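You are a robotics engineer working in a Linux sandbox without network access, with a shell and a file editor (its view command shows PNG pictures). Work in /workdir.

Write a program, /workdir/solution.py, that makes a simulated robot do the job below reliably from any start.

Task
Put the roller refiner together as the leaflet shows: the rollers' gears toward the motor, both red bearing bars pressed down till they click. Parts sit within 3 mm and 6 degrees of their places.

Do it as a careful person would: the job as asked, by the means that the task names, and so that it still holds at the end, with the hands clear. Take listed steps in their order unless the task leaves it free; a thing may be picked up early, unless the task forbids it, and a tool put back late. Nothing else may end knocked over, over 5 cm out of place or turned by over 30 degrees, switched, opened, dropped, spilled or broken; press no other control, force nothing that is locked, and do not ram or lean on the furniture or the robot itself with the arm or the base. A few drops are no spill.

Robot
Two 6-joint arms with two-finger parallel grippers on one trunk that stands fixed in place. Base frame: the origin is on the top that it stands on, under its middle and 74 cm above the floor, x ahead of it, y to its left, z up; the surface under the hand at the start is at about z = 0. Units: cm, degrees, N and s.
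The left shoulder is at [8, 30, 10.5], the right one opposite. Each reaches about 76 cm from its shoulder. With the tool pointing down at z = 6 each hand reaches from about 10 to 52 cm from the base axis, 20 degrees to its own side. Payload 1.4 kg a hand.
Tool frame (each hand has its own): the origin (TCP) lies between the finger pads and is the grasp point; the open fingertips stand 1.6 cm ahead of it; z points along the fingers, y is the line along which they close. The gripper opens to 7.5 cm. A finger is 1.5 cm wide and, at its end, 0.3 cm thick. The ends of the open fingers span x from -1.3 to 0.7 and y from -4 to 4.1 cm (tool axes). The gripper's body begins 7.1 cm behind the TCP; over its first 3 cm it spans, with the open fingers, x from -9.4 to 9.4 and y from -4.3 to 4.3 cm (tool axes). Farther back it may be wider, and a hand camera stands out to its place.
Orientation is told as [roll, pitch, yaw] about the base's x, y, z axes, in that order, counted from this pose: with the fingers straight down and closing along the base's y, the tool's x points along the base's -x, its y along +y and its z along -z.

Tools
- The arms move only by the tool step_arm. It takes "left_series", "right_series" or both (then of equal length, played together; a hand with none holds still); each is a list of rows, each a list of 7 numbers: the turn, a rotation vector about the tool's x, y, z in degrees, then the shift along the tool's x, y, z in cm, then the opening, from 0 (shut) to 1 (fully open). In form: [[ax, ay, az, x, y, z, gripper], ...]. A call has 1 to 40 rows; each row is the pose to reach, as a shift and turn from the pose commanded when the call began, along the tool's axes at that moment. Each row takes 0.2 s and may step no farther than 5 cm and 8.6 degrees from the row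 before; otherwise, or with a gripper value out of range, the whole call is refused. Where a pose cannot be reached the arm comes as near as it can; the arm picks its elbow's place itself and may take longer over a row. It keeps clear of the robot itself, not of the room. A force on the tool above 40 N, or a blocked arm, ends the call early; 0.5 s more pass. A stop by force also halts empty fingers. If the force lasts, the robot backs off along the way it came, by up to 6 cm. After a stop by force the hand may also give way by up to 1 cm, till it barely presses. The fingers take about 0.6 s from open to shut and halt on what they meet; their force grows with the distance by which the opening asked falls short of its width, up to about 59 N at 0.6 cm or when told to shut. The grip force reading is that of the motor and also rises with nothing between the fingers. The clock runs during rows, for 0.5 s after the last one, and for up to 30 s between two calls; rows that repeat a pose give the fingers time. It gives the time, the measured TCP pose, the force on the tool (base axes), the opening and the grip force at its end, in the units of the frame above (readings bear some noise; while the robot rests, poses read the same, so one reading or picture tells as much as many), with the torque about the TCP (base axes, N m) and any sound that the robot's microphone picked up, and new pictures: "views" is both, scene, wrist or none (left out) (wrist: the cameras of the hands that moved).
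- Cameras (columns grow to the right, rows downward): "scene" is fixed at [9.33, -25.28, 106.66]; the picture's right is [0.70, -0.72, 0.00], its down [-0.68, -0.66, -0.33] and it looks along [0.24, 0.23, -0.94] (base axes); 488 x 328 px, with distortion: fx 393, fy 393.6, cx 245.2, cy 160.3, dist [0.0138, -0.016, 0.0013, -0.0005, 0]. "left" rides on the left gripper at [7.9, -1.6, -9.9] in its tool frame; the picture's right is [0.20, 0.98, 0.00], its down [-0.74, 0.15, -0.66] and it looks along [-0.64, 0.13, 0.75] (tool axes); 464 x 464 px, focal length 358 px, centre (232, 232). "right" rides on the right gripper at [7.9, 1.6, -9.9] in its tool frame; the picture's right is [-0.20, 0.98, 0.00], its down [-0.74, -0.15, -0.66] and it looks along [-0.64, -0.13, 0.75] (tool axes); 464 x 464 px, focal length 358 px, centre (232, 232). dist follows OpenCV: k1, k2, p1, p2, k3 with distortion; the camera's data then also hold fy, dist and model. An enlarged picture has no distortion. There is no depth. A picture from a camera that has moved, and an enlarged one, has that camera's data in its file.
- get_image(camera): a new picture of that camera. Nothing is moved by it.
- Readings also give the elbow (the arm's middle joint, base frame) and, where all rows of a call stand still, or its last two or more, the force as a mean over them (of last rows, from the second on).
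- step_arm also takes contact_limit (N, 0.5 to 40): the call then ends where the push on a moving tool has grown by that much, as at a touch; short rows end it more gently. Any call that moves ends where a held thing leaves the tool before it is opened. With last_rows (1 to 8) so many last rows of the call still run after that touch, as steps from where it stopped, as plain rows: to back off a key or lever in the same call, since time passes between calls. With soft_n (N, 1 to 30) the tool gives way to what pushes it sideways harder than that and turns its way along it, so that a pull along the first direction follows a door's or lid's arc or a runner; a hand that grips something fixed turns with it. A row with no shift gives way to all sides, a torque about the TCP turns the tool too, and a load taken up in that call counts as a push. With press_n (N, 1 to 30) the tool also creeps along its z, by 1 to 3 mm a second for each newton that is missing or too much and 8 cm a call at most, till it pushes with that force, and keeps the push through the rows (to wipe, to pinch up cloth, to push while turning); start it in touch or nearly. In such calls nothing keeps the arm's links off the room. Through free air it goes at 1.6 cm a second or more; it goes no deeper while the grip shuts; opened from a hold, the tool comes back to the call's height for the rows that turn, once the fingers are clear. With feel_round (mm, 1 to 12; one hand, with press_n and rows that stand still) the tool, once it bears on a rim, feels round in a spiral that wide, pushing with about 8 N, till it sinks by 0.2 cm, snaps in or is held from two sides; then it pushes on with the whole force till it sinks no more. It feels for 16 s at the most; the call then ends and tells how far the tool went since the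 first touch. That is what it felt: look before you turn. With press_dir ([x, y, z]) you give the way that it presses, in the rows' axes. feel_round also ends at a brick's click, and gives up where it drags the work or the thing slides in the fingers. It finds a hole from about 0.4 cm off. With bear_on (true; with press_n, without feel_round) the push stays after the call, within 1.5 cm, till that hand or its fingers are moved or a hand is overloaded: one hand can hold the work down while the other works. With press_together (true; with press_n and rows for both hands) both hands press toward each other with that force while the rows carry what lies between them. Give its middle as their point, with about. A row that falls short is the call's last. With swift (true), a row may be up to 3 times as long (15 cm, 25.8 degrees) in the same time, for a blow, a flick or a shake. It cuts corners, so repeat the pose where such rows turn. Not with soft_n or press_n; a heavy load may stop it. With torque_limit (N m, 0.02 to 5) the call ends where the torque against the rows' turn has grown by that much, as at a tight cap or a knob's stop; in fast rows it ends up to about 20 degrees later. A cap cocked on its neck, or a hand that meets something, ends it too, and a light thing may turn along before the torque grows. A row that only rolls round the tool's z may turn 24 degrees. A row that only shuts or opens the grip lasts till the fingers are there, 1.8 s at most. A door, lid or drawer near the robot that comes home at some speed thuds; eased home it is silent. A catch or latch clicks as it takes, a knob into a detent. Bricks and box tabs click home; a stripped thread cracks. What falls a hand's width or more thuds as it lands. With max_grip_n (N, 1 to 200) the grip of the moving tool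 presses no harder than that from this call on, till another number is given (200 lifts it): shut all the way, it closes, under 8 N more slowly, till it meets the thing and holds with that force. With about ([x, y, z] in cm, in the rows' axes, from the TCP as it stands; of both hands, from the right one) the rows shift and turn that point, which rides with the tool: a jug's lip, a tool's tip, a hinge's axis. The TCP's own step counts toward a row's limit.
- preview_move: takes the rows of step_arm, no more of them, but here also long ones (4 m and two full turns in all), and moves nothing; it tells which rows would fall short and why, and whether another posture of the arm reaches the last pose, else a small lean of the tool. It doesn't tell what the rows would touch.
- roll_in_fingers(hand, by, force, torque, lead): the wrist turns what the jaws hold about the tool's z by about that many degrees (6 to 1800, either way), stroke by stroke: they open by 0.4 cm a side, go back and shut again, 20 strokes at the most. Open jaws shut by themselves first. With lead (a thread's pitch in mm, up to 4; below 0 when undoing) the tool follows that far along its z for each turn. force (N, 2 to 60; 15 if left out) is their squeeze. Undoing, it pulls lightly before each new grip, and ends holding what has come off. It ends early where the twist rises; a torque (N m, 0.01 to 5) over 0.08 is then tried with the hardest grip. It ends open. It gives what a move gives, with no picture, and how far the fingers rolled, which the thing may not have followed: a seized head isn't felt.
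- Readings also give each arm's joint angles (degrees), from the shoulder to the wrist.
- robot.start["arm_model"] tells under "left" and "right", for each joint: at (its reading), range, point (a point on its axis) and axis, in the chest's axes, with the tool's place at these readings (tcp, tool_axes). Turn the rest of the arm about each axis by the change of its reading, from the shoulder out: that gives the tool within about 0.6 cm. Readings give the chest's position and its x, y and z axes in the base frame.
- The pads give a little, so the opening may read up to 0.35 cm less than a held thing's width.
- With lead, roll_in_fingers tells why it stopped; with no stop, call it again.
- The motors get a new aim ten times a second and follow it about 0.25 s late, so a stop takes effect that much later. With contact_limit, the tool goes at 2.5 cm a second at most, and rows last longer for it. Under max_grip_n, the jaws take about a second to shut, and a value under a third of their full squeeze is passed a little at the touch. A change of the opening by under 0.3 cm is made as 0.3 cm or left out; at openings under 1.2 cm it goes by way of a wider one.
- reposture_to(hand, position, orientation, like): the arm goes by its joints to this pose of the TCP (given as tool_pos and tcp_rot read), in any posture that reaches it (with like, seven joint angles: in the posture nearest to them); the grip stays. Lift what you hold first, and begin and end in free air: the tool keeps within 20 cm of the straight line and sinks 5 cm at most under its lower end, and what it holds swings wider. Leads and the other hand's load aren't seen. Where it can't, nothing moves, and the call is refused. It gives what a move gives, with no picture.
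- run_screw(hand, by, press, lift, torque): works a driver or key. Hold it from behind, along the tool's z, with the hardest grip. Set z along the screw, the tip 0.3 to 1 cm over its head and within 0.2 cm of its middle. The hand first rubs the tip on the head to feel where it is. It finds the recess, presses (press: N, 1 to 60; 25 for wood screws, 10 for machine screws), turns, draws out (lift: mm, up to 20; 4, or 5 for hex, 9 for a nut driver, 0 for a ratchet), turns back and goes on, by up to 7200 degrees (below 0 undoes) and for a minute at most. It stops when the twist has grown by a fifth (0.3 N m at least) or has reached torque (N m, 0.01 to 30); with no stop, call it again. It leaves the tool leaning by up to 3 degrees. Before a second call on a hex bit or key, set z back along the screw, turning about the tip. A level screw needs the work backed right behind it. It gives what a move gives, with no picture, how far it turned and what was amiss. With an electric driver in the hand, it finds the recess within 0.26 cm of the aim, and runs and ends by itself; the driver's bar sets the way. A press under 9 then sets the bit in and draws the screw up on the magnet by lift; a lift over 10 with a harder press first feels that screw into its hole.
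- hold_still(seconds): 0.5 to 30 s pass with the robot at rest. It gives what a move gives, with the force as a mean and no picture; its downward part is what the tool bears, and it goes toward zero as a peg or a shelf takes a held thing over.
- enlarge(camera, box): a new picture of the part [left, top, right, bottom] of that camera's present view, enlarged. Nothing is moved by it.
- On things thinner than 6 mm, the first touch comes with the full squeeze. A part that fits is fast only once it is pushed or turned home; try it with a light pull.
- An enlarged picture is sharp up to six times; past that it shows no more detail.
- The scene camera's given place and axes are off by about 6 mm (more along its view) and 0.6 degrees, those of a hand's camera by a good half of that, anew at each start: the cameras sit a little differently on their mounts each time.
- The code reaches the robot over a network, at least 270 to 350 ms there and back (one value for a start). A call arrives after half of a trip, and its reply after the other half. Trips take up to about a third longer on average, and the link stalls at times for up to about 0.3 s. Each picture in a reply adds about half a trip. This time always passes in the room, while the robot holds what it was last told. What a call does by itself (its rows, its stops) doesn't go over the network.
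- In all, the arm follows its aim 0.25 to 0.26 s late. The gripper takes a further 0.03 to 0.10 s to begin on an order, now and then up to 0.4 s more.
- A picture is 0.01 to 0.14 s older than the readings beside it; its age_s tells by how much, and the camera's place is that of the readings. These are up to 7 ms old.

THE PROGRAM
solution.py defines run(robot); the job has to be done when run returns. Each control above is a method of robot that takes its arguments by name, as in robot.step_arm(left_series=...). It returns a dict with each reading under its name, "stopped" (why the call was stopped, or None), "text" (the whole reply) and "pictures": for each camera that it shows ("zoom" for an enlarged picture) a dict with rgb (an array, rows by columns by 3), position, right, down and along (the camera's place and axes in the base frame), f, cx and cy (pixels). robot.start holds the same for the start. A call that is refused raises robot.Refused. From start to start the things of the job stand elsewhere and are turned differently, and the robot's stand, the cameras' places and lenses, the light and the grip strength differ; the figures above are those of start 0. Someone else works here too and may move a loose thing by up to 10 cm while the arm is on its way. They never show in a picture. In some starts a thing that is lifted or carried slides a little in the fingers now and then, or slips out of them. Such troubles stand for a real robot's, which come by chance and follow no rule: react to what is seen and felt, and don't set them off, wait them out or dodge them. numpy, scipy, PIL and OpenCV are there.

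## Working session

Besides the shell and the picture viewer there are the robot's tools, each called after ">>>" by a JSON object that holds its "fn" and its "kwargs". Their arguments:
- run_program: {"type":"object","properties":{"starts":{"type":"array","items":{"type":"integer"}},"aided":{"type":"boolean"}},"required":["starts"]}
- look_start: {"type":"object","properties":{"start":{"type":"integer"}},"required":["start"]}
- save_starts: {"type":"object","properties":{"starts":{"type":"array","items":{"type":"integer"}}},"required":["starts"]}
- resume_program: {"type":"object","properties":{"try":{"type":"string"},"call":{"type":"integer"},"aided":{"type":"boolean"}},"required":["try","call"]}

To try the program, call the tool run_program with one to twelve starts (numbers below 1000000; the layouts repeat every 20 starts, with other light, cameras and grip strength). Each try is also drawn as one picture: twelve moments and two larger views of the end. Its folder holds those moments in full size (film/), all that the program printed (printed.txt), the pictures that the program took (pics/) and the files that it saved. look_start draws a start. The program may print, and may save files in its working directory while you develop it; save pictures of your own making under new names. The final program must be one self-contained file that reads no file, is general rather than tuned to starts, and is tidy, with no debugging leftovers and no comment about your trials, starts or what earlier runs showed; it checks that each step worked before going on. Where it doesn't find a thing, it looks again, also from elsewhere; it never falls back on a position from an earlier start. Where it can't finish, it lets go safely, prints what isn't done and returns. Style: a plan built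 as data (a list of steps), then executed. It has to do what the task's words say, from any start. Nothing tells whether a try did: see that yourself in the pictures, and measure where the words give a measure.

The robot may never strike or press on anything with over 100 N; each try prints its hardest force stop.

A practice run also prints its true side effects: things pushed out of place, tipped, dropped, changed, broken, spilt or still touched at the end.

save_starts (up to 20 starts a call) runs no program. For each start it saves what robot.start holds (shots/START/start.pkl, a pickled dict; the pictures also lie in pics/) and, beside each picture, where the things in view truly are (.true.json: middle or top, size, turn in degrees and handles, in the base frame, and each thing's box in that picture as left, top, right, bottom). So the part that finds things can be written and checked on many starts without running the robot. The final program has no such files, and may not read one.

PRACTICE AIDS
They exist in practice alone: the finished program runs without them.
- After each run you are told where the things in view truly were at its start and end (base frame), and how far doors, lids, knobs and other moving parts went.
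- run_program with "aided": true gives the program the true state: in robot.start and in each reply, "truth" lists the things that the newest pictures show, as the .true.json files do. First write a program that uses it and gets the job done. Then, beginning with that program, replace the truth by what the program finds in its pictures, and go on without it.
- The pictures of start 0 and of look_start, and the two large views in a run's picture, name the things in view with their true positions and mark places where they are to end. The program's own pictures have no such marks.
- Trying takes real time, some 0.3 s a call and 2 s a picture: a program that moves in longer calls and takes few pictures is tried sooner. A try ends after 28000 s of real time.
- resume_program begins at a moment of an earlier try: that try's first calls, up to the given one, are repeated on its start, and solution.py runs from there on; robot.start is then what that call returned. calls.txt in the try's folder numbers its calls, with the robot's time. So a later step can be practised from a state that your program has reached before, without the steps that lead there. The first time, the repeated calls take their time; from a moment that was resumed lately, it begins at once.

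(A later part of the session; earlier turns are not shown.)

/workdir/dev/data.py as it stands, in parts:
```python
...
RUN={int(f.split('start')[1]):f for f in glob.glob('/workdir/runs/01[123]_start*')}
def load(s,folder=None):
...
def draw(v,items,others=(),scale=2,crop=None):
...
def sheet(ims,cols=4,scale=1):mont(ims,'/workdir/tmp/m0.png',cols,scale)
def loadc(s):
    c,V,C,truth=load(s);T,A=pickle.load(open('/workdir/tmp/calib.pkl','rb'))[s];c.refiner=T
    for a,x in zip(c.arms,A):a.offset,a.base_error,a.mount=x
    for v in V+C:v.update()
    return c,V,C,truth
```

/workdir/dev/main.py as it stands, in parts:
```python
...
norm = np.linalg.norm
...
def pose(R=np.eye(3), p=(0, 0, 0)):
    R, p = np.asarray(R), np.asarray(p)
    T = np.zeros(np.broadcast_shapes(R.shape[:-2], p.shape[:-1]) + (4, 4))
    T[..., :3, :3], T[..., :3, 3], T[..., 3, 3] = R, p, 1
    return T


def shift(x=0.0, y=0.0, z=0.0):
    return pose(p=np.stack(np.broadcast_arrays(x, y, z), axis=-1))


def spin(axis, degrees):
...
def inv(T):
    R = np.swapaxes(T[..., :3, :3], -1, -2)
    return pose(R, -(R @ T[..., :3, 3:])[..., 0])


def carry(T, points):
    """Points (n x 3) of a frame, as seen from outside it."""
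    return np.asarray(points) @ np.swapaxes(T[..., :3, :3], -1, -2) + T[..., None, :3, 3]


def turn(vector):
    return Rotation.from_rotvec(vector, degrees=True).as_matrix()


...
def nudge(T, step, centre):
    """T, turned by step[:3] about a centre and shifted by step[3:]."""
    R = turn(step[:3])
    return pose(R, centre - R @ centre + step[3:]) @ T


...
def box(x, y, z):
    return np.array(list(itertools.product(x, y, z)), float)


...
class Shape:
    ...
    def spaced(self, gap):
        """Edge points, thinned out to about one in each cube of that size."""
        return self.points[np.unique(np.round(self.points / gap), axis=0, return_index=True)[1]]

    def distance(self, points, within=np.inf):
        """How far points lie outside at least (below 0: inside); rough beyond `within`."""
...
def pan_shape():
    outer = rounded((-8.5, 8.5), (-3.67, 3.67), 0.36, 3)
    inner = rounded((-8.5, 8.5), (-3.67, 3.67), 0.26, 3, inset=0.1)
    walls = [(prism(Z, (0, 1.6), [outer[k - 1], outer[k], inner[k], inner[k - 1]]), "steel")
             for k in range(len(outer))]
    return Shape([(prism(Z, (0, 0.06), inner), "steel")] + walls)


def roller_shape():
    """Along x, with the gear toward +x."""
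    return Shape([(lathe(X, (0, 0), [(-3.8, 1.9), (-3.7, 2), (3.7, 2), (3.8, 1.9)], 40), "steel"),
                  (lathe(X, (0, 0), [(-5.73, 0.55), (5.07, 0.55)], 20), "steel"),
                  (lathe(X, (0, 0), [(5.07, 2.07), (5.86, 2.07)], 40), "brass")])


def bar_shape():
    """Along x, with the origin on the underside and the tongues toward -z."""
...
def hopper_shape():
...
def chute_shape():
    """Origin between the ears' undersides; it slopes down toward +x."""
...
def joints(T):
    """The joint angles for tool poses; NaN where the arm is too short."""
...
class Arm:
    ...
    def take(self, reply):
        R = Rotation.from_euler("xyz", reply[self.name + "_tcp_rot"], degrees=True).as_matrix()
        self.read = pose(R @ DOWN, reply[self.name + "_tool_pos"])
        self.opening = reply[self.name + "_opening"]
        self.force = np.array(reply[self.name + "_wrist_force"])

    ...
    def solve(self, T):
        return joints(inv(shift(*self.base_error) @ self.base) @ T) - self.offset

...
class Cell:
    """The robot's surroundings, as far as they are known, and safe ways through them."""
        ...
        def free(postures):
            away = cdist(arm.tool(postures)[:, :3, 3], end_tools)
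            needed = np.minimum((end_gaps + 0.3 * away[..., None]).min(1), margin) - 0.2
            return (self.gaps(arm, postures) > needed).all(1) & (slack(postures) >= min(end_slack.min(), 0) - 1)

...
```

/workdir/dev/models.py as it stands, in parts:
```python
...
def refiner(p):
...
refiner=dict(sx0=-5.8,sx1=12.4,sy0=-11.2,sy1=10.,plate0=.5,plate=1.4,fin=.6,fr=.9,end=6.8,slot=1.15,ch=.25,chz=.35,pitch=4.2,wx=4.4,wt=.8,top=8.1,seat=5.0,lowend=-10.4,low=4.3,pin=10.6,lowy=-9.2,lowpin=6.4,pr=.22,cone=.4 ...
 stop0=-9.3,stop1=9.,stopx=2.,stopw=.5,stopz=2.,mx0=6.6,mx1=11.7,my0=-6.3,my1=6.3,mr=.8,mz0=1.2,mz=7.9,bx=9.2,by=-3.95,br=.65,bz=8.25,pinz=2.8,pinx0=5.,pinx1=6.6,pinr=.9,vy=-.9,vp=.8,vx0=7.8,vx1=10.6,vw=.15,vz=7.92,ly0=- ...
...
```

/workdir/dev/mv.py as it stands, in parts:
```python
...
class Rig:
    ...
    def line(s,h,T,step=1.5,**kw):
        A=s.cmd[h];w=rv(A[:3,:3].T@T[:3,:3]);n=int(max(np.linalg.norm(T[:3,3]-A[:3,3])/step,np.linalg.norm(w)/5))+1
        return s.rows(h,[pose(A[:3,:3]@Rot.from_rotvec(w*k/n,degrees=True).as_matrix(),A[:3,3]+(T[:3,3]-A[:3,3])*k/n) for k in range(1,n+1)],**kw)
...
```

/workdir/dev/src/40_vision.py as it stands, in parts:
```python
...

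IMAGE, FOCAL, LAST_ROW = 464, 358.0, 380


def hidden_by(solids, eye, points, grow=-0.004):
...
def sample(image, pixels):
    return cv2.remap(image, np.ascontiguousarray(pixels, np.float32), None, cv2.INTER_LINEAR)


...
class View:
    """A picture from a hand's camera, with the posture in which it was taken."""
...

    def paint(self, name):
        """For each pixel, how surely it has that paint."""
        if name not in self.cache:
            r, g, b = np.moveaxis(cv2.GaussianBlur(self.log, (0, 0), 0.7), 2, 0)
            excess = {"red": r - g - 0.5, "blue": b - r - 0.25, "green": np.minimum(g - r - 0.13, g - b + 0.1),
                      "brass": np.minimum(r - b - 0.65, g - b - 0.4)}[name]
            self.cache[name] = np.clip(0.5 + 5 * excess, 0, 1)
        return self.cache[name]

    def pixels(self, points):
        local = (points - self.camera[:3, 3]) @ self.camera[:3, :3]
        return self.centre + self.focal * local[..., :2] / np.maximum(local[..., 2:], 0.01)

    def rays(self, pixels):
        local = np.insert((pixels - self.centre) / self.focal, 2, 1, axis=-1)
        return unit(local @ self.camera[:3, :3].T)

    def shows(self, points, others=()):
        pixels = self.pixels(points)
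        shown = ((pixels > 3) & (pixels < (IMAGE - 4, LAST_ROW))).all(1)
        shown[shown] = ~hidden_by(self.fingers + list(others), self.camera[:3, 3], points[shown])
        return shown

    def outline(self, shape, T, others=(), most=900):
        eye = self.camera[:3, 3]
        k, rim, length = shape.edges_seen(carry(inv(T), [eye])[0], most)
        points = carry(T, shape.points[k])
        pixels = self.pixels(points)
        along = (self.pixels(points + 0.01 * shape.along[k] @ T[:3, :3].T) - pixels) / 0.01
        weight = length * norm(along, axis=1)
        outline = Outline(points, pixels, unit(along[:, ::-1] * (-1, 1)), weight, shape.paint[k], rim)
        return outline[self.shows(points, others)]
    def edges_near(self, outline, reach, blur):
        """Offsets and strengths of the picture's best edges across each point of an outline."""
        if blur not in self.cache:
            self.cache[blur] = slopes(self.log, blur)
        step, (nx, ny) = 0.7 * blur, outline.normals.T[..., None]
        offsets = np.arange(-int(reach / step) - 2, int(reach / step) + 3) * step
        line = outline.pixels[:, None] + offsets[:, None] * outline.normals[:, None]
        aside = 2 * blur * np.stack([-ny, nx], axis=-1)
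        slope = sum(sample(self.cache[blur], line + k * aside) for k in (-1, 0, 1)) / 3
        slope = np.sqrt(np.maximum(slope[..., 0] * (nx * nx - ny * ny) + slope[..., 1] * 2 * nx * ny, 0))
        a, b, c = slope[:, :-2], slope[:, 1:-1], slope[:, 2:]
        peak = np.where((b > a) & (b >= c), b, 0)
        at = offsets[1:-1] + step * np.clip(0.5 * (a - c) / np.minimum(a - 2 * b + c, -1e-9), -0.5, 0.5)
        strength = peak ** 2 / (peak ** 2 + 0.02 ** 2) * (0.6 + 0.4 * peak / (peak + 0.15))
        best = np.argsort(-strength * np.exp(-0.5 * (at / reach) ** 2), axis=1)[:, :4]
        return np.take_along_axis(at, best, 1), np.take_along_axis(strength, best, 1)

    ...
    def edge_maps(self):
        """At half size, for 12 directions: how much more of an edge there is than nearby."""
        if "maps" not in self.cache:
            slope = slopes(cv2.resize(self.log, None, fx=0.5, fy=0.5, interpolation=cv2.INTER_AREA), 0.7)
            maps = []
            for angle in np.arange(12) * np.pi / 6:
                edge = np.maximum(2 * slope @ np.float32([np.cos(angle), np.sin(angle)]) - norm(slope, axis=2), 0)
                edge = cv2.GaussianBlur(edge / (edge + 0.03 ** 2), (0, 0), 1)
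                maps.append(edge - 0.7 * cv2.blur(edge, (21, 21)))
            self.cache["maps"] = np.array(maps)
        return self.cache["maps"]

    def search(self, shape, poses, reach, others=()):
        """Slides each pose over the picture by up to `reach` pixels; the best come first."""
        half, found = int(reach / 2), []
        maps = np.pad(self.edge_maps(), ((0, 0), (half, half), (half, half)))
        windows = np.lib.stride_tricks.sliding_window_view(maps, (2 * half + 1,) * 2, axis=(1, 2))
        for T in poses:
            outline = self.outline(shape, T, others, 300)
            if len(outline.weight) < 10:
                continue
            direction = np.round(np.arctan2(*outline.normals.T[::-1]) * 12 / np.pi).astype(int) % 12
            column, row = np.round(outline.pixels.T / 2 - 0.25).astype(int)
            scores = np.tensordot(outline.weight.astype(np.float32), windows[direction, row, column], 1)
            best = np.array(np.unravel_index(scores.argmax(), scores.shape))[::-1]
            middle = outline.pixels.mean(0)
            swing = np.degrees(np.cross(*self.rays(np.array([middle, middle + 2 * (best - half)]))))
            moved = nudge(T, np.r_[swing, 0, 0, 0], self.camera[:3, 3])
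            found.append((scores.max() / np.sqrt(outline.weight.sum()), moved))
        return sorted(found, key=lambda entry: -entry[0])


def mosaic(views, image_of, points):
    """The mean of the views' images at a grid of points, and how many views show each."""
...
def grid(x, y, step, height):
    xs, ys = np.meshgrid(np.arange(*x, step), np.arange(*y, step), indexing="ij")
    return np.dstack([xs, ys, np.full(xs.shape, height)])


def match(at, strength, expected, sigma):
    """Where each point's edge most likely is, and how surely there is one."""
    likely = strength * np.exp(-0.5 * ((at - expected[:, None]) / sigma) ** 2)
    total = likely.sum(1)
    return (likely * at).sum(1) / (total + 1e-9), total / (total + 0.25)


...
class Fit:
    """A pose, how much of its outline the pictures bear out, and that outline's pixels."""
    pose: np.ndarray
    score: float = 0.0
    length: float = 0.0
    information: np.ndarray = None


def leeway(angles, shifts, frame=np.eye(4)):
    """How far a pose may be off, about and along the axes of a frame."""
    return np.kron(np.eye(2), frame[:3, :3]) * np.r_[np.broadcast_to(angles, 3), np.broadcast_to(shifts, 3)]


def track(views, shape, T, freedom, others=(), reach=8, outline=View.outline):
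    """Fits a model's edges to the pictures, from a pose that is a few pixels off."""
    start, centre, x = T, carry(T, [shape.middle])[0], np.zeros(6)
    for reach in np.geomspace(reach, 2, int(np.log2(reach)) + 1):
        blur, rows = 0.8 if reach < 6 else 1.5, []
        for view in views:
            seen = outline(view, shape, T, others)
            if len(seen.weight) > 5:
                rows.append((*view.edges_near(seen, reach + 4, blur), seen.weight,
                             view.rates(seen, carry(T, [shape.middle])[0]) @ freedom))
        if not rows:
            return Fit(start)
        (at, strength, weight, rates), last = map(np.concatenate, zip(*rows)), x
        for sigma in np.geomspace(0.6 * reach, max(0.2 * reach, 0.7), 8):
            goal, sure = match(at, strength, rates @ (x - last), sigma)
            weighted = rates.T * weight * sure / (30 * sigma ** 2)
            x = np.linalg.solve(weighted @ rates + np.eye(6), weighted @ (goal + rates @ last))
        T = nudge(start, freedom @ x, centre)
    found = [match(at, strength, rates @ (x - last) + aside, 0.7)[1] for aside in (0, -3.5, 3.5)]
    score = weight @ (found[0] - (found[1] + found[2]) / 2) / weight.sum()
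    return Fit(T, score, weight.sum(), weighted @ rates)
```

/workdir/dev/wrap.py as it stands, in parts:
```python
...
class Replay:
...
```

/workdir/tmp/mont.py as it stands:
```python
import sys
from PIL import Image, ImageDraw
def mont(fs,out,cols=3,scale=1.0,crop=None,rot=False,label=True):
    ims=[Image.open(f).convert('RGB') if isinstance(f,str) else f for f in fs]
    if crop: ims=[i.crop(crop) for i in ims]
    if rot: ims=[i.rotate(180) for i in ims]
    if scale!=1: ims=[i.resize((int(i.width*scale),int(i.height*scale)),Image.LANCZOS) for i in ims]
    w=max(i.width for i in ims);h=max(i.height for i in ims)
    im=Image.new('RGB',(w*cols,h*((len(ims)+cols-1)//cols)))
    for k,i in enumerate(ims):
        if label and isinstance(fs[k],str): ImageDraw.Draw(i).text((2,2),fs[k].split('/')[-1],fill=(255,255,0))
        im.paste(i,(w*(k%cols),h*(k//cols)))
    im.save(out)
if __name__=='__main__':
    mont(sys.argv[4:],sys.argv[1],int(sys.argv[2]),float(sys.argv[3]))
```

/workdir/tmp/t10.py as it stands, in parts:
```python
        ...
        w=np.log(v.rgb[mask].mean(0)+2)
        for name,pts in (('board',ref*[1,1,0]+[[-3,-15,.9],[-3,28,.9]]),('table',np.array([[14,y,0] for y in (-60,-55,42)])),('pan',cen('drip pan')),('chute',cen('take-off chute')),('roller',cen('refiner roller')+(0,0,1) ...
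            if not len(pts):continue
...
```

```bash
cd /workdir; python3 - <<'E'
p='/workdir/dev/src/40_vision.py';s=open(p).read()
a=s.index("    def paint(self");b=s.index("    def pixels(self")
s=s[:a]+'''    def paint(self, name):
        """For each pixel, how surely it has that paint."""
        if name not in self.cache:
            r, g, b = np.moveaxis(np.log(cv2.GaussianBlur(np.float32(self.rgb), (0, 0), 0.8) + 6), 2, 0)
            if name == "steel":
                # Steel is only a little cooler than the table; the fingers are a neutral grey.
                grey = np.median((b - r)[200:LAST_ROW][self.free[200:LAST_ROW] == 0])
                pale = (np.abs(r - g) < 0.17) & (b - g < 0.25) & (g > 4.2)
                table = np.median(np.r_[(b - r)[pale & (self.free > 0)], grey])
                excess = np.where(pale, 3 * (b - r - np.clip(table, grey - 0.08, grey - 0.03) - 0.045), -1)
            else:
                excess = {"red": r - g - 0.5, "blue": np.minimum(b - g - 0.22, b - r - 0.35),
                          "green": np.minimum(g - r - 0.15, g - b + 0.05),
                          "brass": np.minimum(np.minimum(g - b - 0.38, r - g + 0.05), g - r + 0.65)}[name]
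            self.cache[name] = np.float32(np.clip(0.5 + 5 * excess, 0, 1))
        return self.cache[name]

    def bears_out(self, outline, pixels):
        """How well the colours near some pixels (points x any x 2) suit the outline's paints."""
        suits = np.ones(pixels.shape[:2])
        for name in set(outline.paint) & set(BRIGHT_PAINTS):
            own = outline.paint == name
            suits[own] = sample(self.near_paint(name), pixels[own])
        return suits

    def near_paint(self, name):
        if ("near", name) not in self.cache:
            self.cache["near", name] = cv2.dilate(self.paint(name), np.ones((7, 7)))
        return self.cache["near", name]

'''+s[b:]
s=s.replace("IMAGE, FOCAL, LAST_ROW = 464, 358.0, 380\n","IMAGE, FOCAL, LAST_ROW = 464, 358.0, 380\nBRIGHT_PAINTS = (\"red\", \"blue\", \"brass\")\n")
s=s.replace("""(peak + 0.15))
""","""(peak + 0.15))
        strength *= 0.1 + 0.9 * self.bears_out(outline, line[:, 1:-1])
""")
s=s.replace('''        """At half size, for 12 directions: how much more of an edge there is than nearby."""''','''        """At half size: for 12 directions, how much more of an edge there is than nearby; the paints."""''')
s=s.replace('''            self.cache["maps"] = np.array(maps)''','''            maps += [0.3 * (self.near_paint(name)[::2, ::2] - 1) for name in BRIGHT_PAINTS]
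            self.cache["maps"] = np.array(maps)''')
s=s.replace('''            scores = np.tensordot(outline.weight.astype(np.float32), windows[direction, row, column], 1)
''','''            gains = windows[direction, row, column]
            for k, name in enumerate(BRIGHT_PAINTS):
                own = outline.paint == name
                gains[own] += windows[12 + k, row[own], column[own]]
            scores = np.tensordot(outline.weight.astype(np.float32), gains, 1)
''')
s=s.replace('''    information: np.ndarray = None
''','''    information: np.ndarray = None

    @property
    def worth(self):
        return (self.score - 0.1) * np.sqrt(self.length)
''')
open(p,'w').write(s)
E
cat > dev/src/55_parts.py <<'E'


# ------------------------------------------------------------------- parts

@dataclass
class Kind:
    """What is known of a kind of part.

    paint, patch, patch_size: its telling colour, and where and how wide that is on it.
    rests: how it may lie, each with the turn after which it looks the same.
    """
    shape: Shape
    paint: str
    patch: tuple
    patch_size: float
    rests: list


PAN = Kind(pan_shape(), "steel", (0, 0, 0.8), 8, [(np.eye(4), 180)])
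ROLLER = Kind(roller_shape(), "brass", (5.5, 0, 0), 3, [(np.eye(4), 360)])
BAR = Kind(bar_shape(), "red", (0, 0, 0.3), 10, [(spin(X, 90), 360), (np.eye(4), 180), (spin(X, 180), 180)])
HOPPER = Kind(hopper_shape(), "blue", (0, 0, 2.2), 6,
              [(np.eye(4), 180), (spin(Y, 63), 360), (spin(Y, 180), 180), (spin(X, 80), 360)])
CHUTE = Kind(chute_shape(), "steel", (0.3, 0, 0.7), 6,
             [(spin(Y, -21), 360), (np.eye(4), 360), (spin(Y, 137), 360), (spin(Y, 180), 360)])


def patches(kind, views, points, taken, most):
    """The places on a grid that have the most of a kind's paint around them."""
    paint, count = mosaic(views, lambda view: view.paint(kind.paint), points)
    paint *= np.minimum(count, 1)
    for shape, T in taken:
        paint[shape.distance(carry(inv(T), points), 1) < 0.7] = 0
    step = points[1, 0, X] - points[0, 0, X]
    amount, places = cv2.GaussianBlur(paint, (0, 0), 0.35 * kind.patch_size / step), []
    while len(places) < most and amount.max() > 0.04:
        places.append(points[np.unravel_index(amount.argmax(), amount.shape)])
        amount[norm(points - places[-1], axis=-1) < 1.5 + 0.5 * kind.patch_size] = 0
    return places


def recognise(kind, place, views, others):
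    """The best fit of a part whose patch of paint is near a place."""
    def merit(view):
        eye = view.camera[:3, 3]
        shown = view.shows(place + box((-3, 0, 3), (-3, 0, 3), [0]) * kind.shape.radius / 5, others)
        return shown.mean() ** 2 * (eye[Z] - place[Z]) / norm(eye - place) ** 2

    views = [view for view in sorted(views, key=merit, reverse=True)[:4] if merit(view) > 0.002]
    fits = []
    for view in views[:2]:
        scale = view.focal / norm(view.camera[:3, 3] - place)
        step = min(np.degrees(9 / (scale * kind.shape.radius)), 15)
        for rest, period in kind.rests:
            lift = 0.7 - carry(rest, kind.shape.corners)[:, Z].min()
            patch = carry(rest, [kind.patch])[0]
            poses = (shift(*place[:2], lift) @ spin(Z, np.arange(0, period, step)) @ shift(*-patch[:2]) @ rest)
            for _, T in view.search(kind.shape, poses, 3.5 * scale, others)[:3]:
                fits.append(track([view], kind.shape, T, leeway((6, 6, 5), 1), others))
    fits = [track(views, kind.shape, fit.pose, leeway(4, 0.6), others)
            for fit in sorted(fits, key=lambda fit: -fit.worth)[:8]]
    return max(fits, key=lambda fit: fit.worth, default=Fit(np.eye(4)))
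E
cat > tmp/t11.py <<'E'
from data import *
K={'refiner roller':m.ROLLER,'bearing bar':m.BAR,'feed hopper':m.HOPPER,'drip pan':m.PAN,'take-off chute':m.CHUTE}
ims=[];out={}
for s in map(int,sys.argv[1:]) if len(sys.argv)>1 else range(19):
    c,V,C,truth=loadc(s);V=V+C;known=[];t=time.time();line=f'{s}:'
    fixed=[(m.REFINER,c.refiner),(m.BOARD,c.refiner),(m.MOUNTS,np.eye(4)),(m.POLE,np.eye(4))];out[s]=[]
    for name,k in K.items():
        n={'refiner roller':3,'bearing bar':2}.get(name,1);tc=np.array([x['centre'] for x in truth if x['name']==name])
        G=m.grid((0,c.refiner[0,3]+22),(-70,48),.5,4 if k is m.ROLLER else 1.8)
        P=m.patches(k,V,G,known+fixed[2:],n+3)
        F=sorted([m.recognise(k,p,V,fixed+known) for p in P],key=lambda f:-f.worth);got=[];line+=' | '+name[-6:];rej=None
        for f in F:
            cen=m.carry(f.pose,[k.shape.middle])[0]
            if any(m.norm(cen-g)<2.5 for g in got):continue
            if len(got)<n:
                got.append(cen);known.append((k.shape,f.pose));e=m.norm(tc-cen+(.3,0,0),axis=1).min();out[s].append((name,f.pose))
                line+=f' {f.score:.2f}/{f.worth:.0f}'+(f'(!{e:.1f})' if e>.4 else '')
                if k in(m.CHUTE,m.HOPPER) or e>.6:
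                    v=max(V,key=lambda v:v.outline(k.shape,f.pose,fixed).weight.sum());ims.append(draw(v,[(k.shape,f.pose)],fixed,2,110))
            elif rej is None:rej=f;line+=f' [{f.score:.2f}/{f.worth:.0f}]'
        if len(got)<n:line+=' MISSING'
    print(line,round(time.time()-t),flush=True)
    pickle.dump(out[s],open(f'tmp/parts{s}.pkl','wb'))
sheet(ims,8)
E
./py tmp/t11.py 0 1 2 3 4 5
```

```text
0: | roller 0.26/7(!0.7) 0.25/6(!1.0) 0.25/6(!0.7) | ng bar 0.40/16 0.27/9(!0.5) [0.25/8] | hopper 0.21/7(!0.7) [0.07/-2] | ip pan 0.25/8(!0.8) [0.00/-0] |  chute 0.32/3(!90.1) [0.11/0] 21
1: | roller 0.42/14(!0.6) 0.39/13(!0.5) 0.37/11(!1.1) | ng bar 0.56/20(!0.4) 0.48/16 [0.40/13] | hopper 0.50/21 | ip pan 0.21/7(!1.0) [0.13/2] |  chute 0.28/7(!0.5) [0.19/3] 26
2: | roller 0.46/15(!0.6) 0.36/10(!0.6) 0.32/10(!0.4) | ng bar 0.35/13(!0.7) 0.30/9(!1.0) [0.22/6] | hopper 0.20/7 | ip pan 0.28/11(!0.6) [0.16/3] |  chute 0.20/4(!1.0) [0.17/2] 27
3: | roller 0.35/11(!0.6) 0.33/10(!0.6) 0.27/8(!0.4) [0.00/-0] | ng bar 0.44/16 0.33/12 [0.33/9] | hopper 0.33/14 [0.11/0] | ip pan 0.23/8(!0.5) [0.22/4] |  chute 0.16/3(!0.7) [0.14/2] 27
4: | roller 0.40/13(!0.6) 0.38/12(!0.6) 0.37/12(!0.5) [0.62/4] | ng bar 0.44/16 0.36/12 [0.24/6] | hopper 0.28/11 [0.08/-1] | ip pan 0.20/6(!0.6) [0.18/5] |  chute 0.16/3(!0.5) [0.12/1] 26
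5: | roller 0.40/14(!0.5) 0.37/12(!0.4) 0.36/11(!0.5) | ng bar 0.40/14 0.31/8(!0.7) [0.25/7] | hopper 0.27/11(!0.5) | ip pan 0.18/6(!0.5) [0.08/-1] |  chute 0.18/4(!0.7) [0.18/3] 26
```

```bash
cd /workdir; python3 - <<'E'
p='/workdir/dev/src/40_vision.py';s=open(p).read()
a=s.index("def track(")
s=s[:a]+'''def track(views, shape, T, freedom, others=(), reach=8, outline=View.outline):
    """Fits a model's edges to the pictures, from a pose that is a few pixels off.

    Where there are several pictures, each may slip a little against the others.
    """
    start, centre, x = T, carry(T, [shape.middle])[0], np.zeros(6 + 2 * len(views))
    slips = np.eye(2 * len(views)).reshape(len(views), 2, -1) * 1.5 * (len(views) > 1)
    for reach in np.geomspace(reach, 2, int(np.log2(reach)) + 1):
        blur, rows = 0.8 if reach < 6 else 1.5, []
        for view, slip in zip(views, slips):
            seen = outline(view, shape, T, others)
            if len(seen.weight) > 5:
                seen.pixels += slip @ x[6:]
                rates = view.rates(seen, carry(T, [shape.middle])[0]) @ freedom
                rows.append((*view.edges_near(seen, reach + 4, blur), seen.weight,
                             np.c_[rates, seen.normals @ slip]))
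        if not rows:
            return Fit(start)
        (at, strength, weight, rates), last = map(np.concatenate, zip(*rows)), x
        for sigma in np.geomspace(0.6 * reach, max(0.2 * reach, 0.7), 8):
            goal, sure = match(at, strength, rates @ (x - last), sigma)
            weighted = rates.T * weight * sure / (30 * sigma ** 2)
            x = np.linalg.solve(weighted @ rates + np.eye(len(x)), weighted @ (goal + rates @ last))
        T = nudge(start, freedom @ x[:6], centre)
    found = [match(at, strength, rates @ (x - last) + aside, 0.7)[1] for aside in (0, -3.5, 3.5)]
    score = weight @ (found[0] - (found[1] + found[2]) / 2) / weight.sum()
    return Fit(T, score, weight.sum(), weighted @ rates)
'''
s=s.replace("return (self.score - 0.1) * np.sqrt(self.length)","return (self.score - 0.1) * np.sqrt(self.length) if self.length > 150 else -np.inf")
open(p,'w').write(s)
p='/workdir/tmp/t11.py';s=open(p).read()
s=s.replace("e=m.norm(tc-cen+(.3,0,0),axis=1).min();","E=cen-tc;E=E[m.norm(E,axis=1).argmin()];e=m.norm(E-(.3,0,0));ERR.setdefault(name,[]).append(E);").replace("ims=[];","ims=[];ERR={};")
s+="\nfor n in ERR:print(n,np.median(ERR[n],0),np.percentile(np.abs(ERR[n]-np.median(ERR[n],0)),80,axis=0))\n"
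open(p,'w').write(s)
E
./py tmp/t11.py 0 1 2 3 4 5
```

```text
0: | roller 0.51/18(!0.8) 0.49/17(!0.7) 0.48/17(!0.9) | ng bar 0.60/27 0.52/21 [0.40/17] | hopper 0.34/14(!0.4) [0.07/-1] | ip pan 0.27/12(!0.5) [0.07/-1] |  chute 0.41/12(!0.7) [0.32/3] 21
1: | roller 0.52/19(!0.6) 0.52/18(!0.5) 0.53/17(!0.9) | ng bar 0.61/22(!0.5) 0.54/19 [0.41/13] | hopper 0.56/24 | ip pan 0.30/13 [0.16/3] |  chute 0.42/14 [0.17/3] 26
2: | roller 0.48/18 0.53/18(!0.7) 0.52/17(!0.6) | ng bar 0.55/24(!0.7) 0.46/17(!0.9) [0.34/13] | hopper 0.41/21(!0.4) | ip pan 0.27/11(!0.6) [0.19/6] |  chute 0.36/11(!0.6) [0.15/3] 29
3: | roller 0.48/18(!0.4) 0.42/16 0.40/13(!0.5) [0.00/-inf] | ng bar 0.55/23 0.54/19 [0.38/13] | hopper 0.40/20 [0.13/1] | ip pan 0.27/11 [0.22/4] |  chute 0.34/12(!0.4) [0.16/3] 27
4: | roller 0.48/17(!0.5) 0.46/16(!0.4) 0.44/15(!0.4) [0.15/1] | ng bar 0.58/22 0.46/16 [0.31/9] | hopper 0.37/16 [0.10/0] | ip pan 0.25/11(!0.5) [0.26/6] |  chute 0.38/15 [0.14/2] 28
5: | roller 0.45/16(!0.5) 0.41/14(!0.4) 0.41/13(!0.4) | ng bar 0.52/20 0.43/14 [0.35/12] | hopper 0.37/16 | ip pan 0.23/9(!0.4) [0.09/-1] |  chute 0.37/13(!0.6) [0.15/3] 29
refiner roller [ 0.11 -0.06 -0.45] [0.3  0.17 0.18]
bearing bar [ 0.09 -0.03 -0.  ] [0.21 0.13 0.15]
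feed hopper [ 0.18 -0.02 -0.1 ] [0.19 0.23 0.25]
drip pan [ 0.13 -0.17 -0.1 ] [0.21 0.28 0.34]
take-off chute [ 0.09 -0.29 -0.12] [0.15 0.29 0.25]
```

View /workdir/tmp/m0.png

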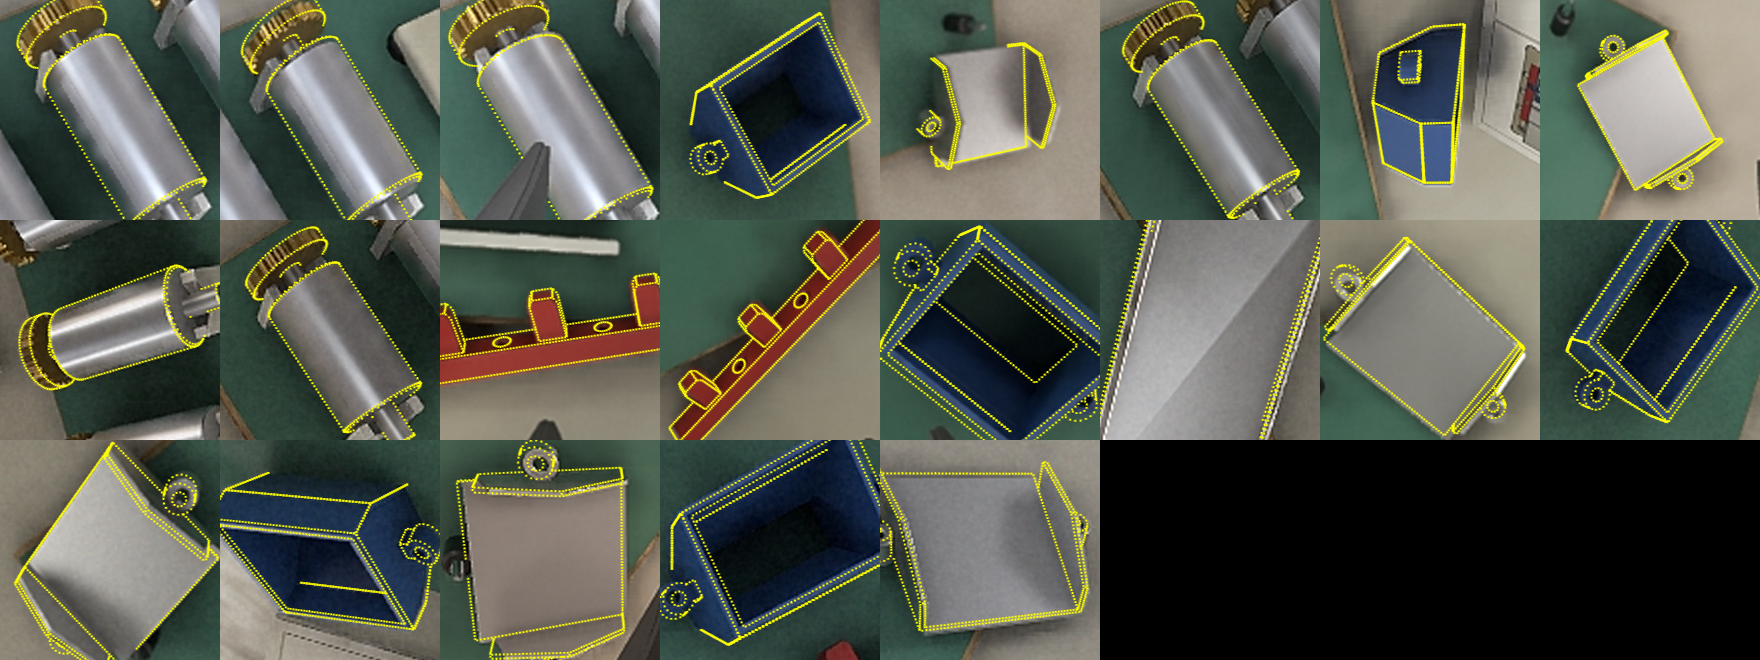

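```bash
cd /workdir; (./py tmp/t11.py 6 7 8 9 10 11 12 > tmp/o1.txt &  sleep 1; ./py tmp/t11.py 13 14 15 16 17 18 > tmp/o2.txt; wait); cat tmp/o1.txt tmp/o2.txt | sed 's/(![0].[0-9])//g' | grep :
cat > tmp/t12.py <<'E'
from data import *
K={'refiner roller':m.ROLLER,'bearing bar':m.BAR,'feed hopper':m.HOPPER,'drip pan':m.PAN,'take-off chute':m.CHUTE}
R={}
for s in range(19):
    c,V,C,truth=loadc(s);P=pickle.load(open(f'tmp/parts{s}.pkl','rb'));fixed=[(m.REFINER,c.refiner),(m.BOARD,c.refiner),(m.MOUNTS,np.eye(4))]
    for name,T in P:
        sh=K[name].shape;tc=np.array([x['centre'] for x in truth if x['name']==name]);cen=m.carry(T,[sh.middle])[0];tc=tc[m.norm(tc-cen,axis=1).argmin()]
        if m.norm(tc-cen)>1.5:continue
        oth=fixed+[(K[n].shape,X) for n,X in P if X is not T]
        for v in V+C:
            if v.shows(m.carry(T,sh.spaced(1))).mean()<.95 or m.norm(v.camera[:3,3]-cen)>45:continue
            f=m.track([v],sh,T,m.leeway(2,2),oth)
            if f.score>.22:
                e=v.camera[:3,3];p=m.carry(f.pose,[sh.middle])[0];R.setdefault(name,[]).append((m.norm(p-e)/m.norm(tc+(.15,0,0)-e),m.norm(p-e),f.score))
for n,A in R.items():print(n,len(A),np.round(np.percentile(np.array(A)[:,0],[10,25,50,75,90]),3).tolist(),np.median(A,0)[1:])
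E
./py tmp/t12.py
```

```text
6: | roller 0.52/18 0.49/17 0.50/17 | ng bar 0.53/23 0.60/21 [0.35/13] | hopper 0.36/16 [0.17/4] | ip pan 0.33/15 [0.20/7] |  chute 0.37/12 [0.18/4] 27
7: | roller 0.45/16 0.45/15 0.40/14 | ng bar 0.45/16 0.43/14 [0.36/12] | hopper 0.36/16 | ip pan 0.25/8 [0.11/1] |  chute 0.38/13 [0.15/2] 26
8: | roller 0.48/17 0.44/15 0.46/15 | ng bar 0.51/20 0.53/20 [0.36/14] | hopper 0.32/13 | ip pan 0.29/12 [0.22/7] |  chute 0.37/12 [0.21/3] 27
9: | roller 0.47/17 0.51/16(!1.2) 0.45/15(!1.0) | ng bar 0.55/23 0.42/13(!1.2) [0.34/13] | hopper 0.42/19 | ip pan 0.33/13 [0.12/1] |  chute 0.42/14 [0.21/5] 26
10: | roller 0.49/17 0.46/15 0.43/14 | ng bar 0.52/21 0.52/20 [0.34/12] | hopper 0.38/20 [0.11/1] | ip pan 0.27/11 [0.13/2] |  chute 0.34/13 [0.15/2] 25
11: | roller 0.52/18 0.49/17 0.49/17 [0.14/1] | ng bar 0.54/21 0.60/20 [0.35/12] | hopper 0.35/15 | ip pan 0.30/14 [0.00/-inf] |  chute 0.14/2(!63.1) [0.13/1] 18
12: | roller 0.48/17 0.46/16 0.43/15 [0.25/2] | ng bar 0.58/20 0.48/16(!4.4) [0.39/12] | hopper 0.36/17 [0.11/0] | ip pan 0.36/16 [0.23/8] |  chute 0.37/12 [0.18/4] 19
13: | roller 0.46/16 0.43/15 0.45/15 | ng bar 0.61/25 0.40/15(!4.2) [0.45/12] | hopper 0.36/17 | ip pan 0.32/13 [0.14/2] |  chute 0.37/13 [0.31/6] 26
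14: | roller 0.51/19 0.45/16 0.41/14 [0.08/-0] | ng bar 0.55/20 0.42/15 [0.37/14] | hopper 0.38/16 | ip pan 0.20/8 [0.15/3] |  chute 0.44/15 [0.15/3] 26
15: | roller 0.52/20 0.52/19 0.50/18 [0.26/2] | ng bar 0.61/25 0.56/19 [0.41/16] | hopper 0.36/17 | ip pan 0.30/14 [0.22/7] |  chute 0.37/14 [0.21/2] 25
16: | roller 0.50/17 0.47/16 0.47/16 | ng bar 0.52/21 0.44/15 [0.37/14] | hopper 0.40/18 [0.15/2] | ip pan 0.32/16 [0.18/5] |  chute 0.38/12 [0.20/5] 26
17: | roller 0.51/18 0.49/18 0.50/16 | ng bar 0.60/26 0.51/18 [0.37/14] | hopper 0.35/15 [0.20/3] | ip pan 0.33/14 [0.10/0] |  chute 0.30/9 [0.24/5] 26
18: | roller 0.47/18 0.44/16 0.45/14 | ng bar 0.60/24 0.48/16 [0.36/10] | hopper 0.38/17 [0.12/1] | ip pan 0.31/12 [0.23/5] |  chute 0.36/13 [0.18/4] 20
refiner roller 225 [1.003, 1.006, 1.01, 1.014, 1.018] [40.07  0.47]
bearing bar 65 [0.986, 0.995, 1.0, 1.004, 1.006] [37.09  0.56]
feed hopper 63 [1.0, 1.002, 1.005, 1.009, 1.011] [39.1   0.37]
take-off chute 32 [0.997, 1.0, 1.004, 1.005, 1.008] [37.95  0.35]
drip pan 11 [0.986, 0.995, 1.0, 1.004, 1.007] [37.23  0.27]
```

```bash
cd /workdir; cat > tmp/t13.py <<'E'
from data import *
ims=[]
for s in (9,16):
    c,V,C,truth=loadc(s);L=[x for x in truth if x['name']=='refiner leaflet'][0];print(L)
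    T=m.shift(*L['centre'][:2])@m.spin(2,L['yaw']+90)@m.shift(x=-9.65)@m.spin(1,-63)
    G=m.grid((-1,31),(-22,22),.05,0)[::-1,::-1];G=m.carry(T,G.reshape(-1,3)).reshape(G.shape)
    vs=sorted(V+C,key=lambda v:-m.sample(v.free,v.pixels(G[::10,::10])).sum())[:2]
    for v in vs:ims.append(Image.fromarray(m.sample(v.rgb,v.pixels(G))))
sheet(ims,2)
E
./py tmp/t13.py; ls runs | head -12; ls runs/00[1-7]*/pics | grep -i zoom | head
```

```text
{'name': 'refiner leaflet', 'centre': [65.6, -7.7, 13.3], 'size': [42.0, 19.3, 26.5], 'yaw': -85.0, 'tilt': 0, 'foot_top_z': [0.0, 26.5]}
{'name': 'refiner leaflet', 'centre': [65.1, -0.5, 13.3], 'size': [42.0, 19.3, 26.5], 'yaw': -85.0, 'tilt': 0, 'foot_top_z': [0.0, 26.5]}
002_start15
003_start2
004_start2
005_start0
006_start0
007_start15
008_start15
009_start9
010_start15
011_start0
011_start1
012_start10
001_zoom.json
001_zoom.png
002_zoom.json
002_zoom.png
003_zoom.json
003_zoom.png
001_zoom.json
001_zoom.png
002_zoom.json
002_zoom.png
```

View /workdir/tmp/m0.png

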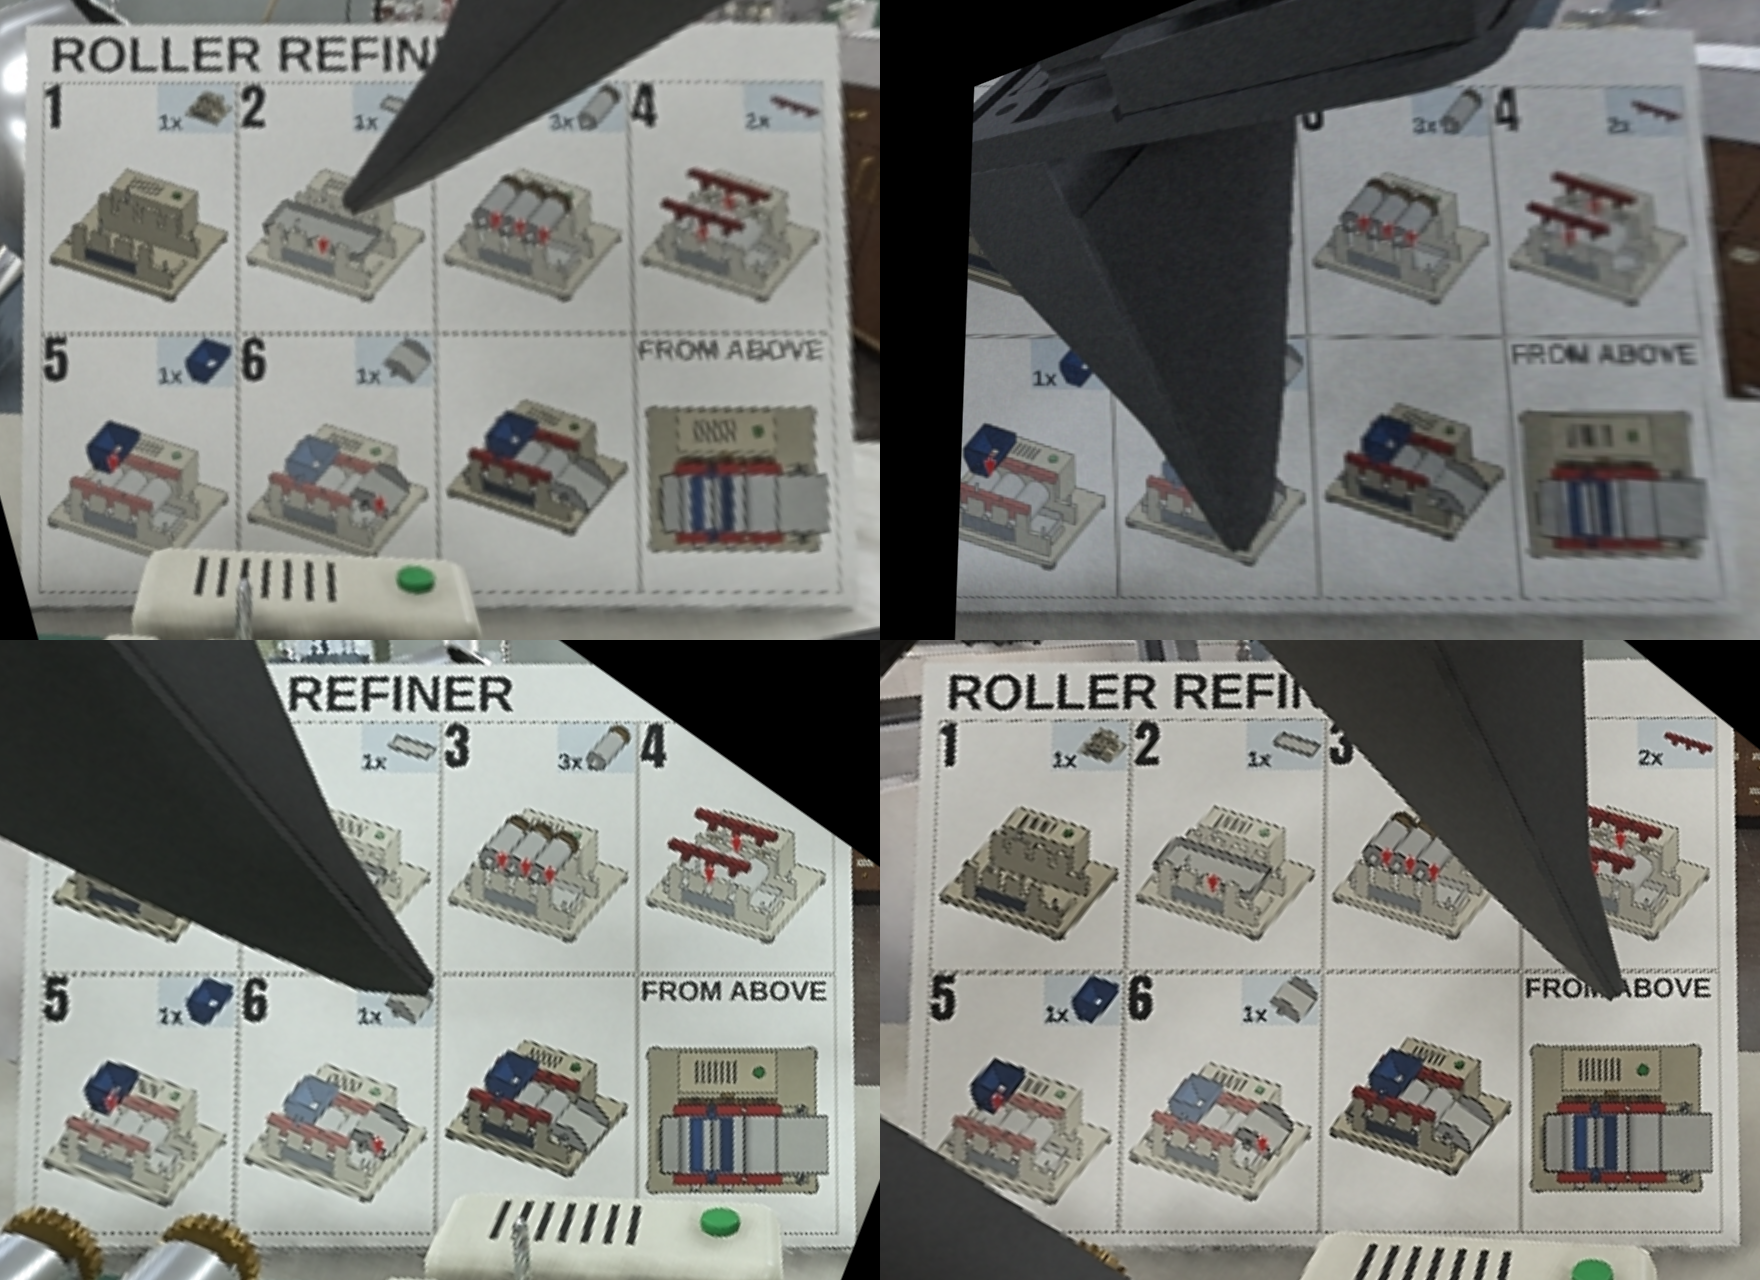

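```bash
cd /workdir; cat > tmp/t14.py <<'E'
from data import *
for s in (0,3,7,12):
  r=wrap.Replay(RUN[s]);c=m.Cell(r);R={'left':[],'right':[]}
  for n,k,rep in r.log[1:]:
    if n=='reposture_to':
        a=c.arms[k['hand']=='right'];a.aim=m.pose(m.Rotation.from_euler('xyz',k['orientation'],degrees=True).as_matrix()@m.DOWN,k['position'])
    if n=='step_arm':
        a=c.arms['right_series' in k];rows=np.array(k[a.name+'_series']);P=a.aim@m.pose(m.turn(rows[:,:3]),rows[:,3:6]);a.aim=P[-1];a.take(rep)
        Q=m.joints(m.inv(a.base)@P)
        if len(Q)>5:R[a.name].append(np.r_[a.q-Q[-1],Q[-1]-Q[-5]])
  for h in R:
    A=np.array(R[h]);E,D=A[:,:6],A[:,6:]
    print(s,h,'pos',np.array([np.mean(E[D[:,j]>.5,j]) for j in range(6)]),'neg',np.array([np.mean(E[D[:,j]<-.5,j]) for j in range(6)]),'sd',np.array([np.r_[E[D[:,j]>.5,j]-np.mean(E[D[:,j]>.5,j]),E[D[:,j]<-.5,j]-np.mean(E[D[:,j]<-.5,j])].std() for j in range(6)]))
print(A)
E
./py tmp/t14.py 2>/dev/null
```

```text
0 left pos [-0.2  -0.27 -0.29 -0.26 -0.33 -0.25] neg [0.29 0.2  0.31 0.39 0.39 0.22] sd [0.14 0.14 0.24 0.21 0.2  0.18]
0 right pos [-0.14 -0.53 -0.27 -0.39 -0.25 -0.31] neg [0.2  0.24 0.71 0.4  0.38 0.2 ] sd [0.21 0.18 0.25 0.23 0.17 0.3 ]
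3 left pos [-0.29 -0.54 -0.33 -0.56 -0.49 -0.35] neg [0.2  0.29 0.64 0.29 0.23 0.19] sd [0.17 0.23 0.26 0.22 0.21 0.23]
3 right pos [-0.13 -0.17 -0.42 -0.22 -0.22 -0.39] neg [0.12 0.31 0.22 0.42 0.31 0.36] sd [0.17 0.17 0.25 0.21 0.19 0.17]
7 left pos [-0.28 -0.39 -0.48 -0.19 -0.55 -0.23] neg [0.31 0.33 0.36 0.33 0.31 0.27] sd [0.23 0.33 0.48 0.39 0.2  0.31]
7 right pos [-0.21 -0.28 -0.58 -0.18 -0.21 -0.24] neg [0.19 0.46 0.38 0.48 0.24 0.26] sd [0.23 0.28 0.34 0.25 0.19 0.31]
12 left pos [-0.21 -0.57 -0.21 -0.27 -0.44 -0.18] neg [0.2  0.14 0.53 0.43 0.2  0.17] sd [0.3  0.27 0.35 0.28 0.26 0.32]
12 right pos [-0.23 -0.34 -0.47 -0.24 -0.35 -0.47] neg [0.13 0.34 0.32 0.5  0.5  0.28] sd [0.27 0.17 0.19 0.21 0.21 0.32]
[[ -0.09   0.53  -0.51   0.27   0.3    0.24 -14.57 -21.34  11.2   -7.06   0.17  -0.22]
 [  0.24  -0.45   0.29  -0.45   0.41   0.05  -4.18   1.68   0.01   1.84  -6.12  11.59]
 [ -0.43   0.24  -0.79   1.06  -0.43  -0.84  22.36 -15.04  13.14  -8.63   2.48  11.77]
 [ -0.44  -0.33   0.37  -0.32  -0.55  -0.09 -13.6    2.26  -0.49   3.98  13.66  -7.11]
 [ -0.73   0.06   0.12  -0.18  -0.67  -1.04  29.23  -0.15  -0.12   1.93   2.13   7.19]
 [  0.7   -0.37  -0.12  -0.02  -0.27   1.08 -11.44   0.6    0.01   1.43   6.97 -23.28]
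 [ -0.14  -0.32   0.27  -0.16   0.32  -0.38  10.36  10.18  -9.82   1.15  -2.4   10.01]
 [ -0.15  -0.3   -0.5    0.12   0.83  -0.48   0.78   1.37   4.18   0.04 -13.77  14.38]
 [ -0.07   0.52   0.05   0.25  -0.28  -0.35  16.37  -1.23  -1.43   0.45  12.15  31.7 ]
 [  0.26   0.53  -0.54   0.59  -0.21   0.25  -9.96  -3.4    0.99  -1.26  10.23  -0.65]
 [ -0.33   0.28  -0.48  -0.2   -0.25   0.05  11.56  -2.64   3.15   0.47   0.75 -15.18]
 [ -0.34   0.    -0.2   -0.12  -0.26   0.14   9.99  -2.28   2.72   0.4    0.65 -13.11]
 [  0.3   -0.1    0.25   0.54   0.44  -0.31 -13.76   0.53  -2.69  -1.52  -2.51   6.55]
 [  0.28  -0.3   -0.29   0.21  -0.01   0.59  11.63   1.47   2.08  -3.57   2.07 -10.18]
 [  0.22  -0.32   0.35  -0.12   0.8   -0.28  -4.35   1.75  -0.17   2.65  -5.24  13.91]
 [ -0.14   0.21   0.35   0.35  -0.33   0.33  13.6   -3.22  -0.09  -5.64  14.92  -7.53]
 [ -0.04  -0.75   0.72  -0.42   0.58   0.07 -17.89  12.56 -12.9   11.1  -21.61 -32.72]
 [ -0.23  -0.17  -0.17  -0.04  -0.58   0.09   7.09   0.68   0.46   0.07   8.85  -8.21]
 [  0.01   0.39  -0.46   0.47   0.1   -0.61 -11.66  -5.1    2.57  -1.43  -4.72   9.63]]
```

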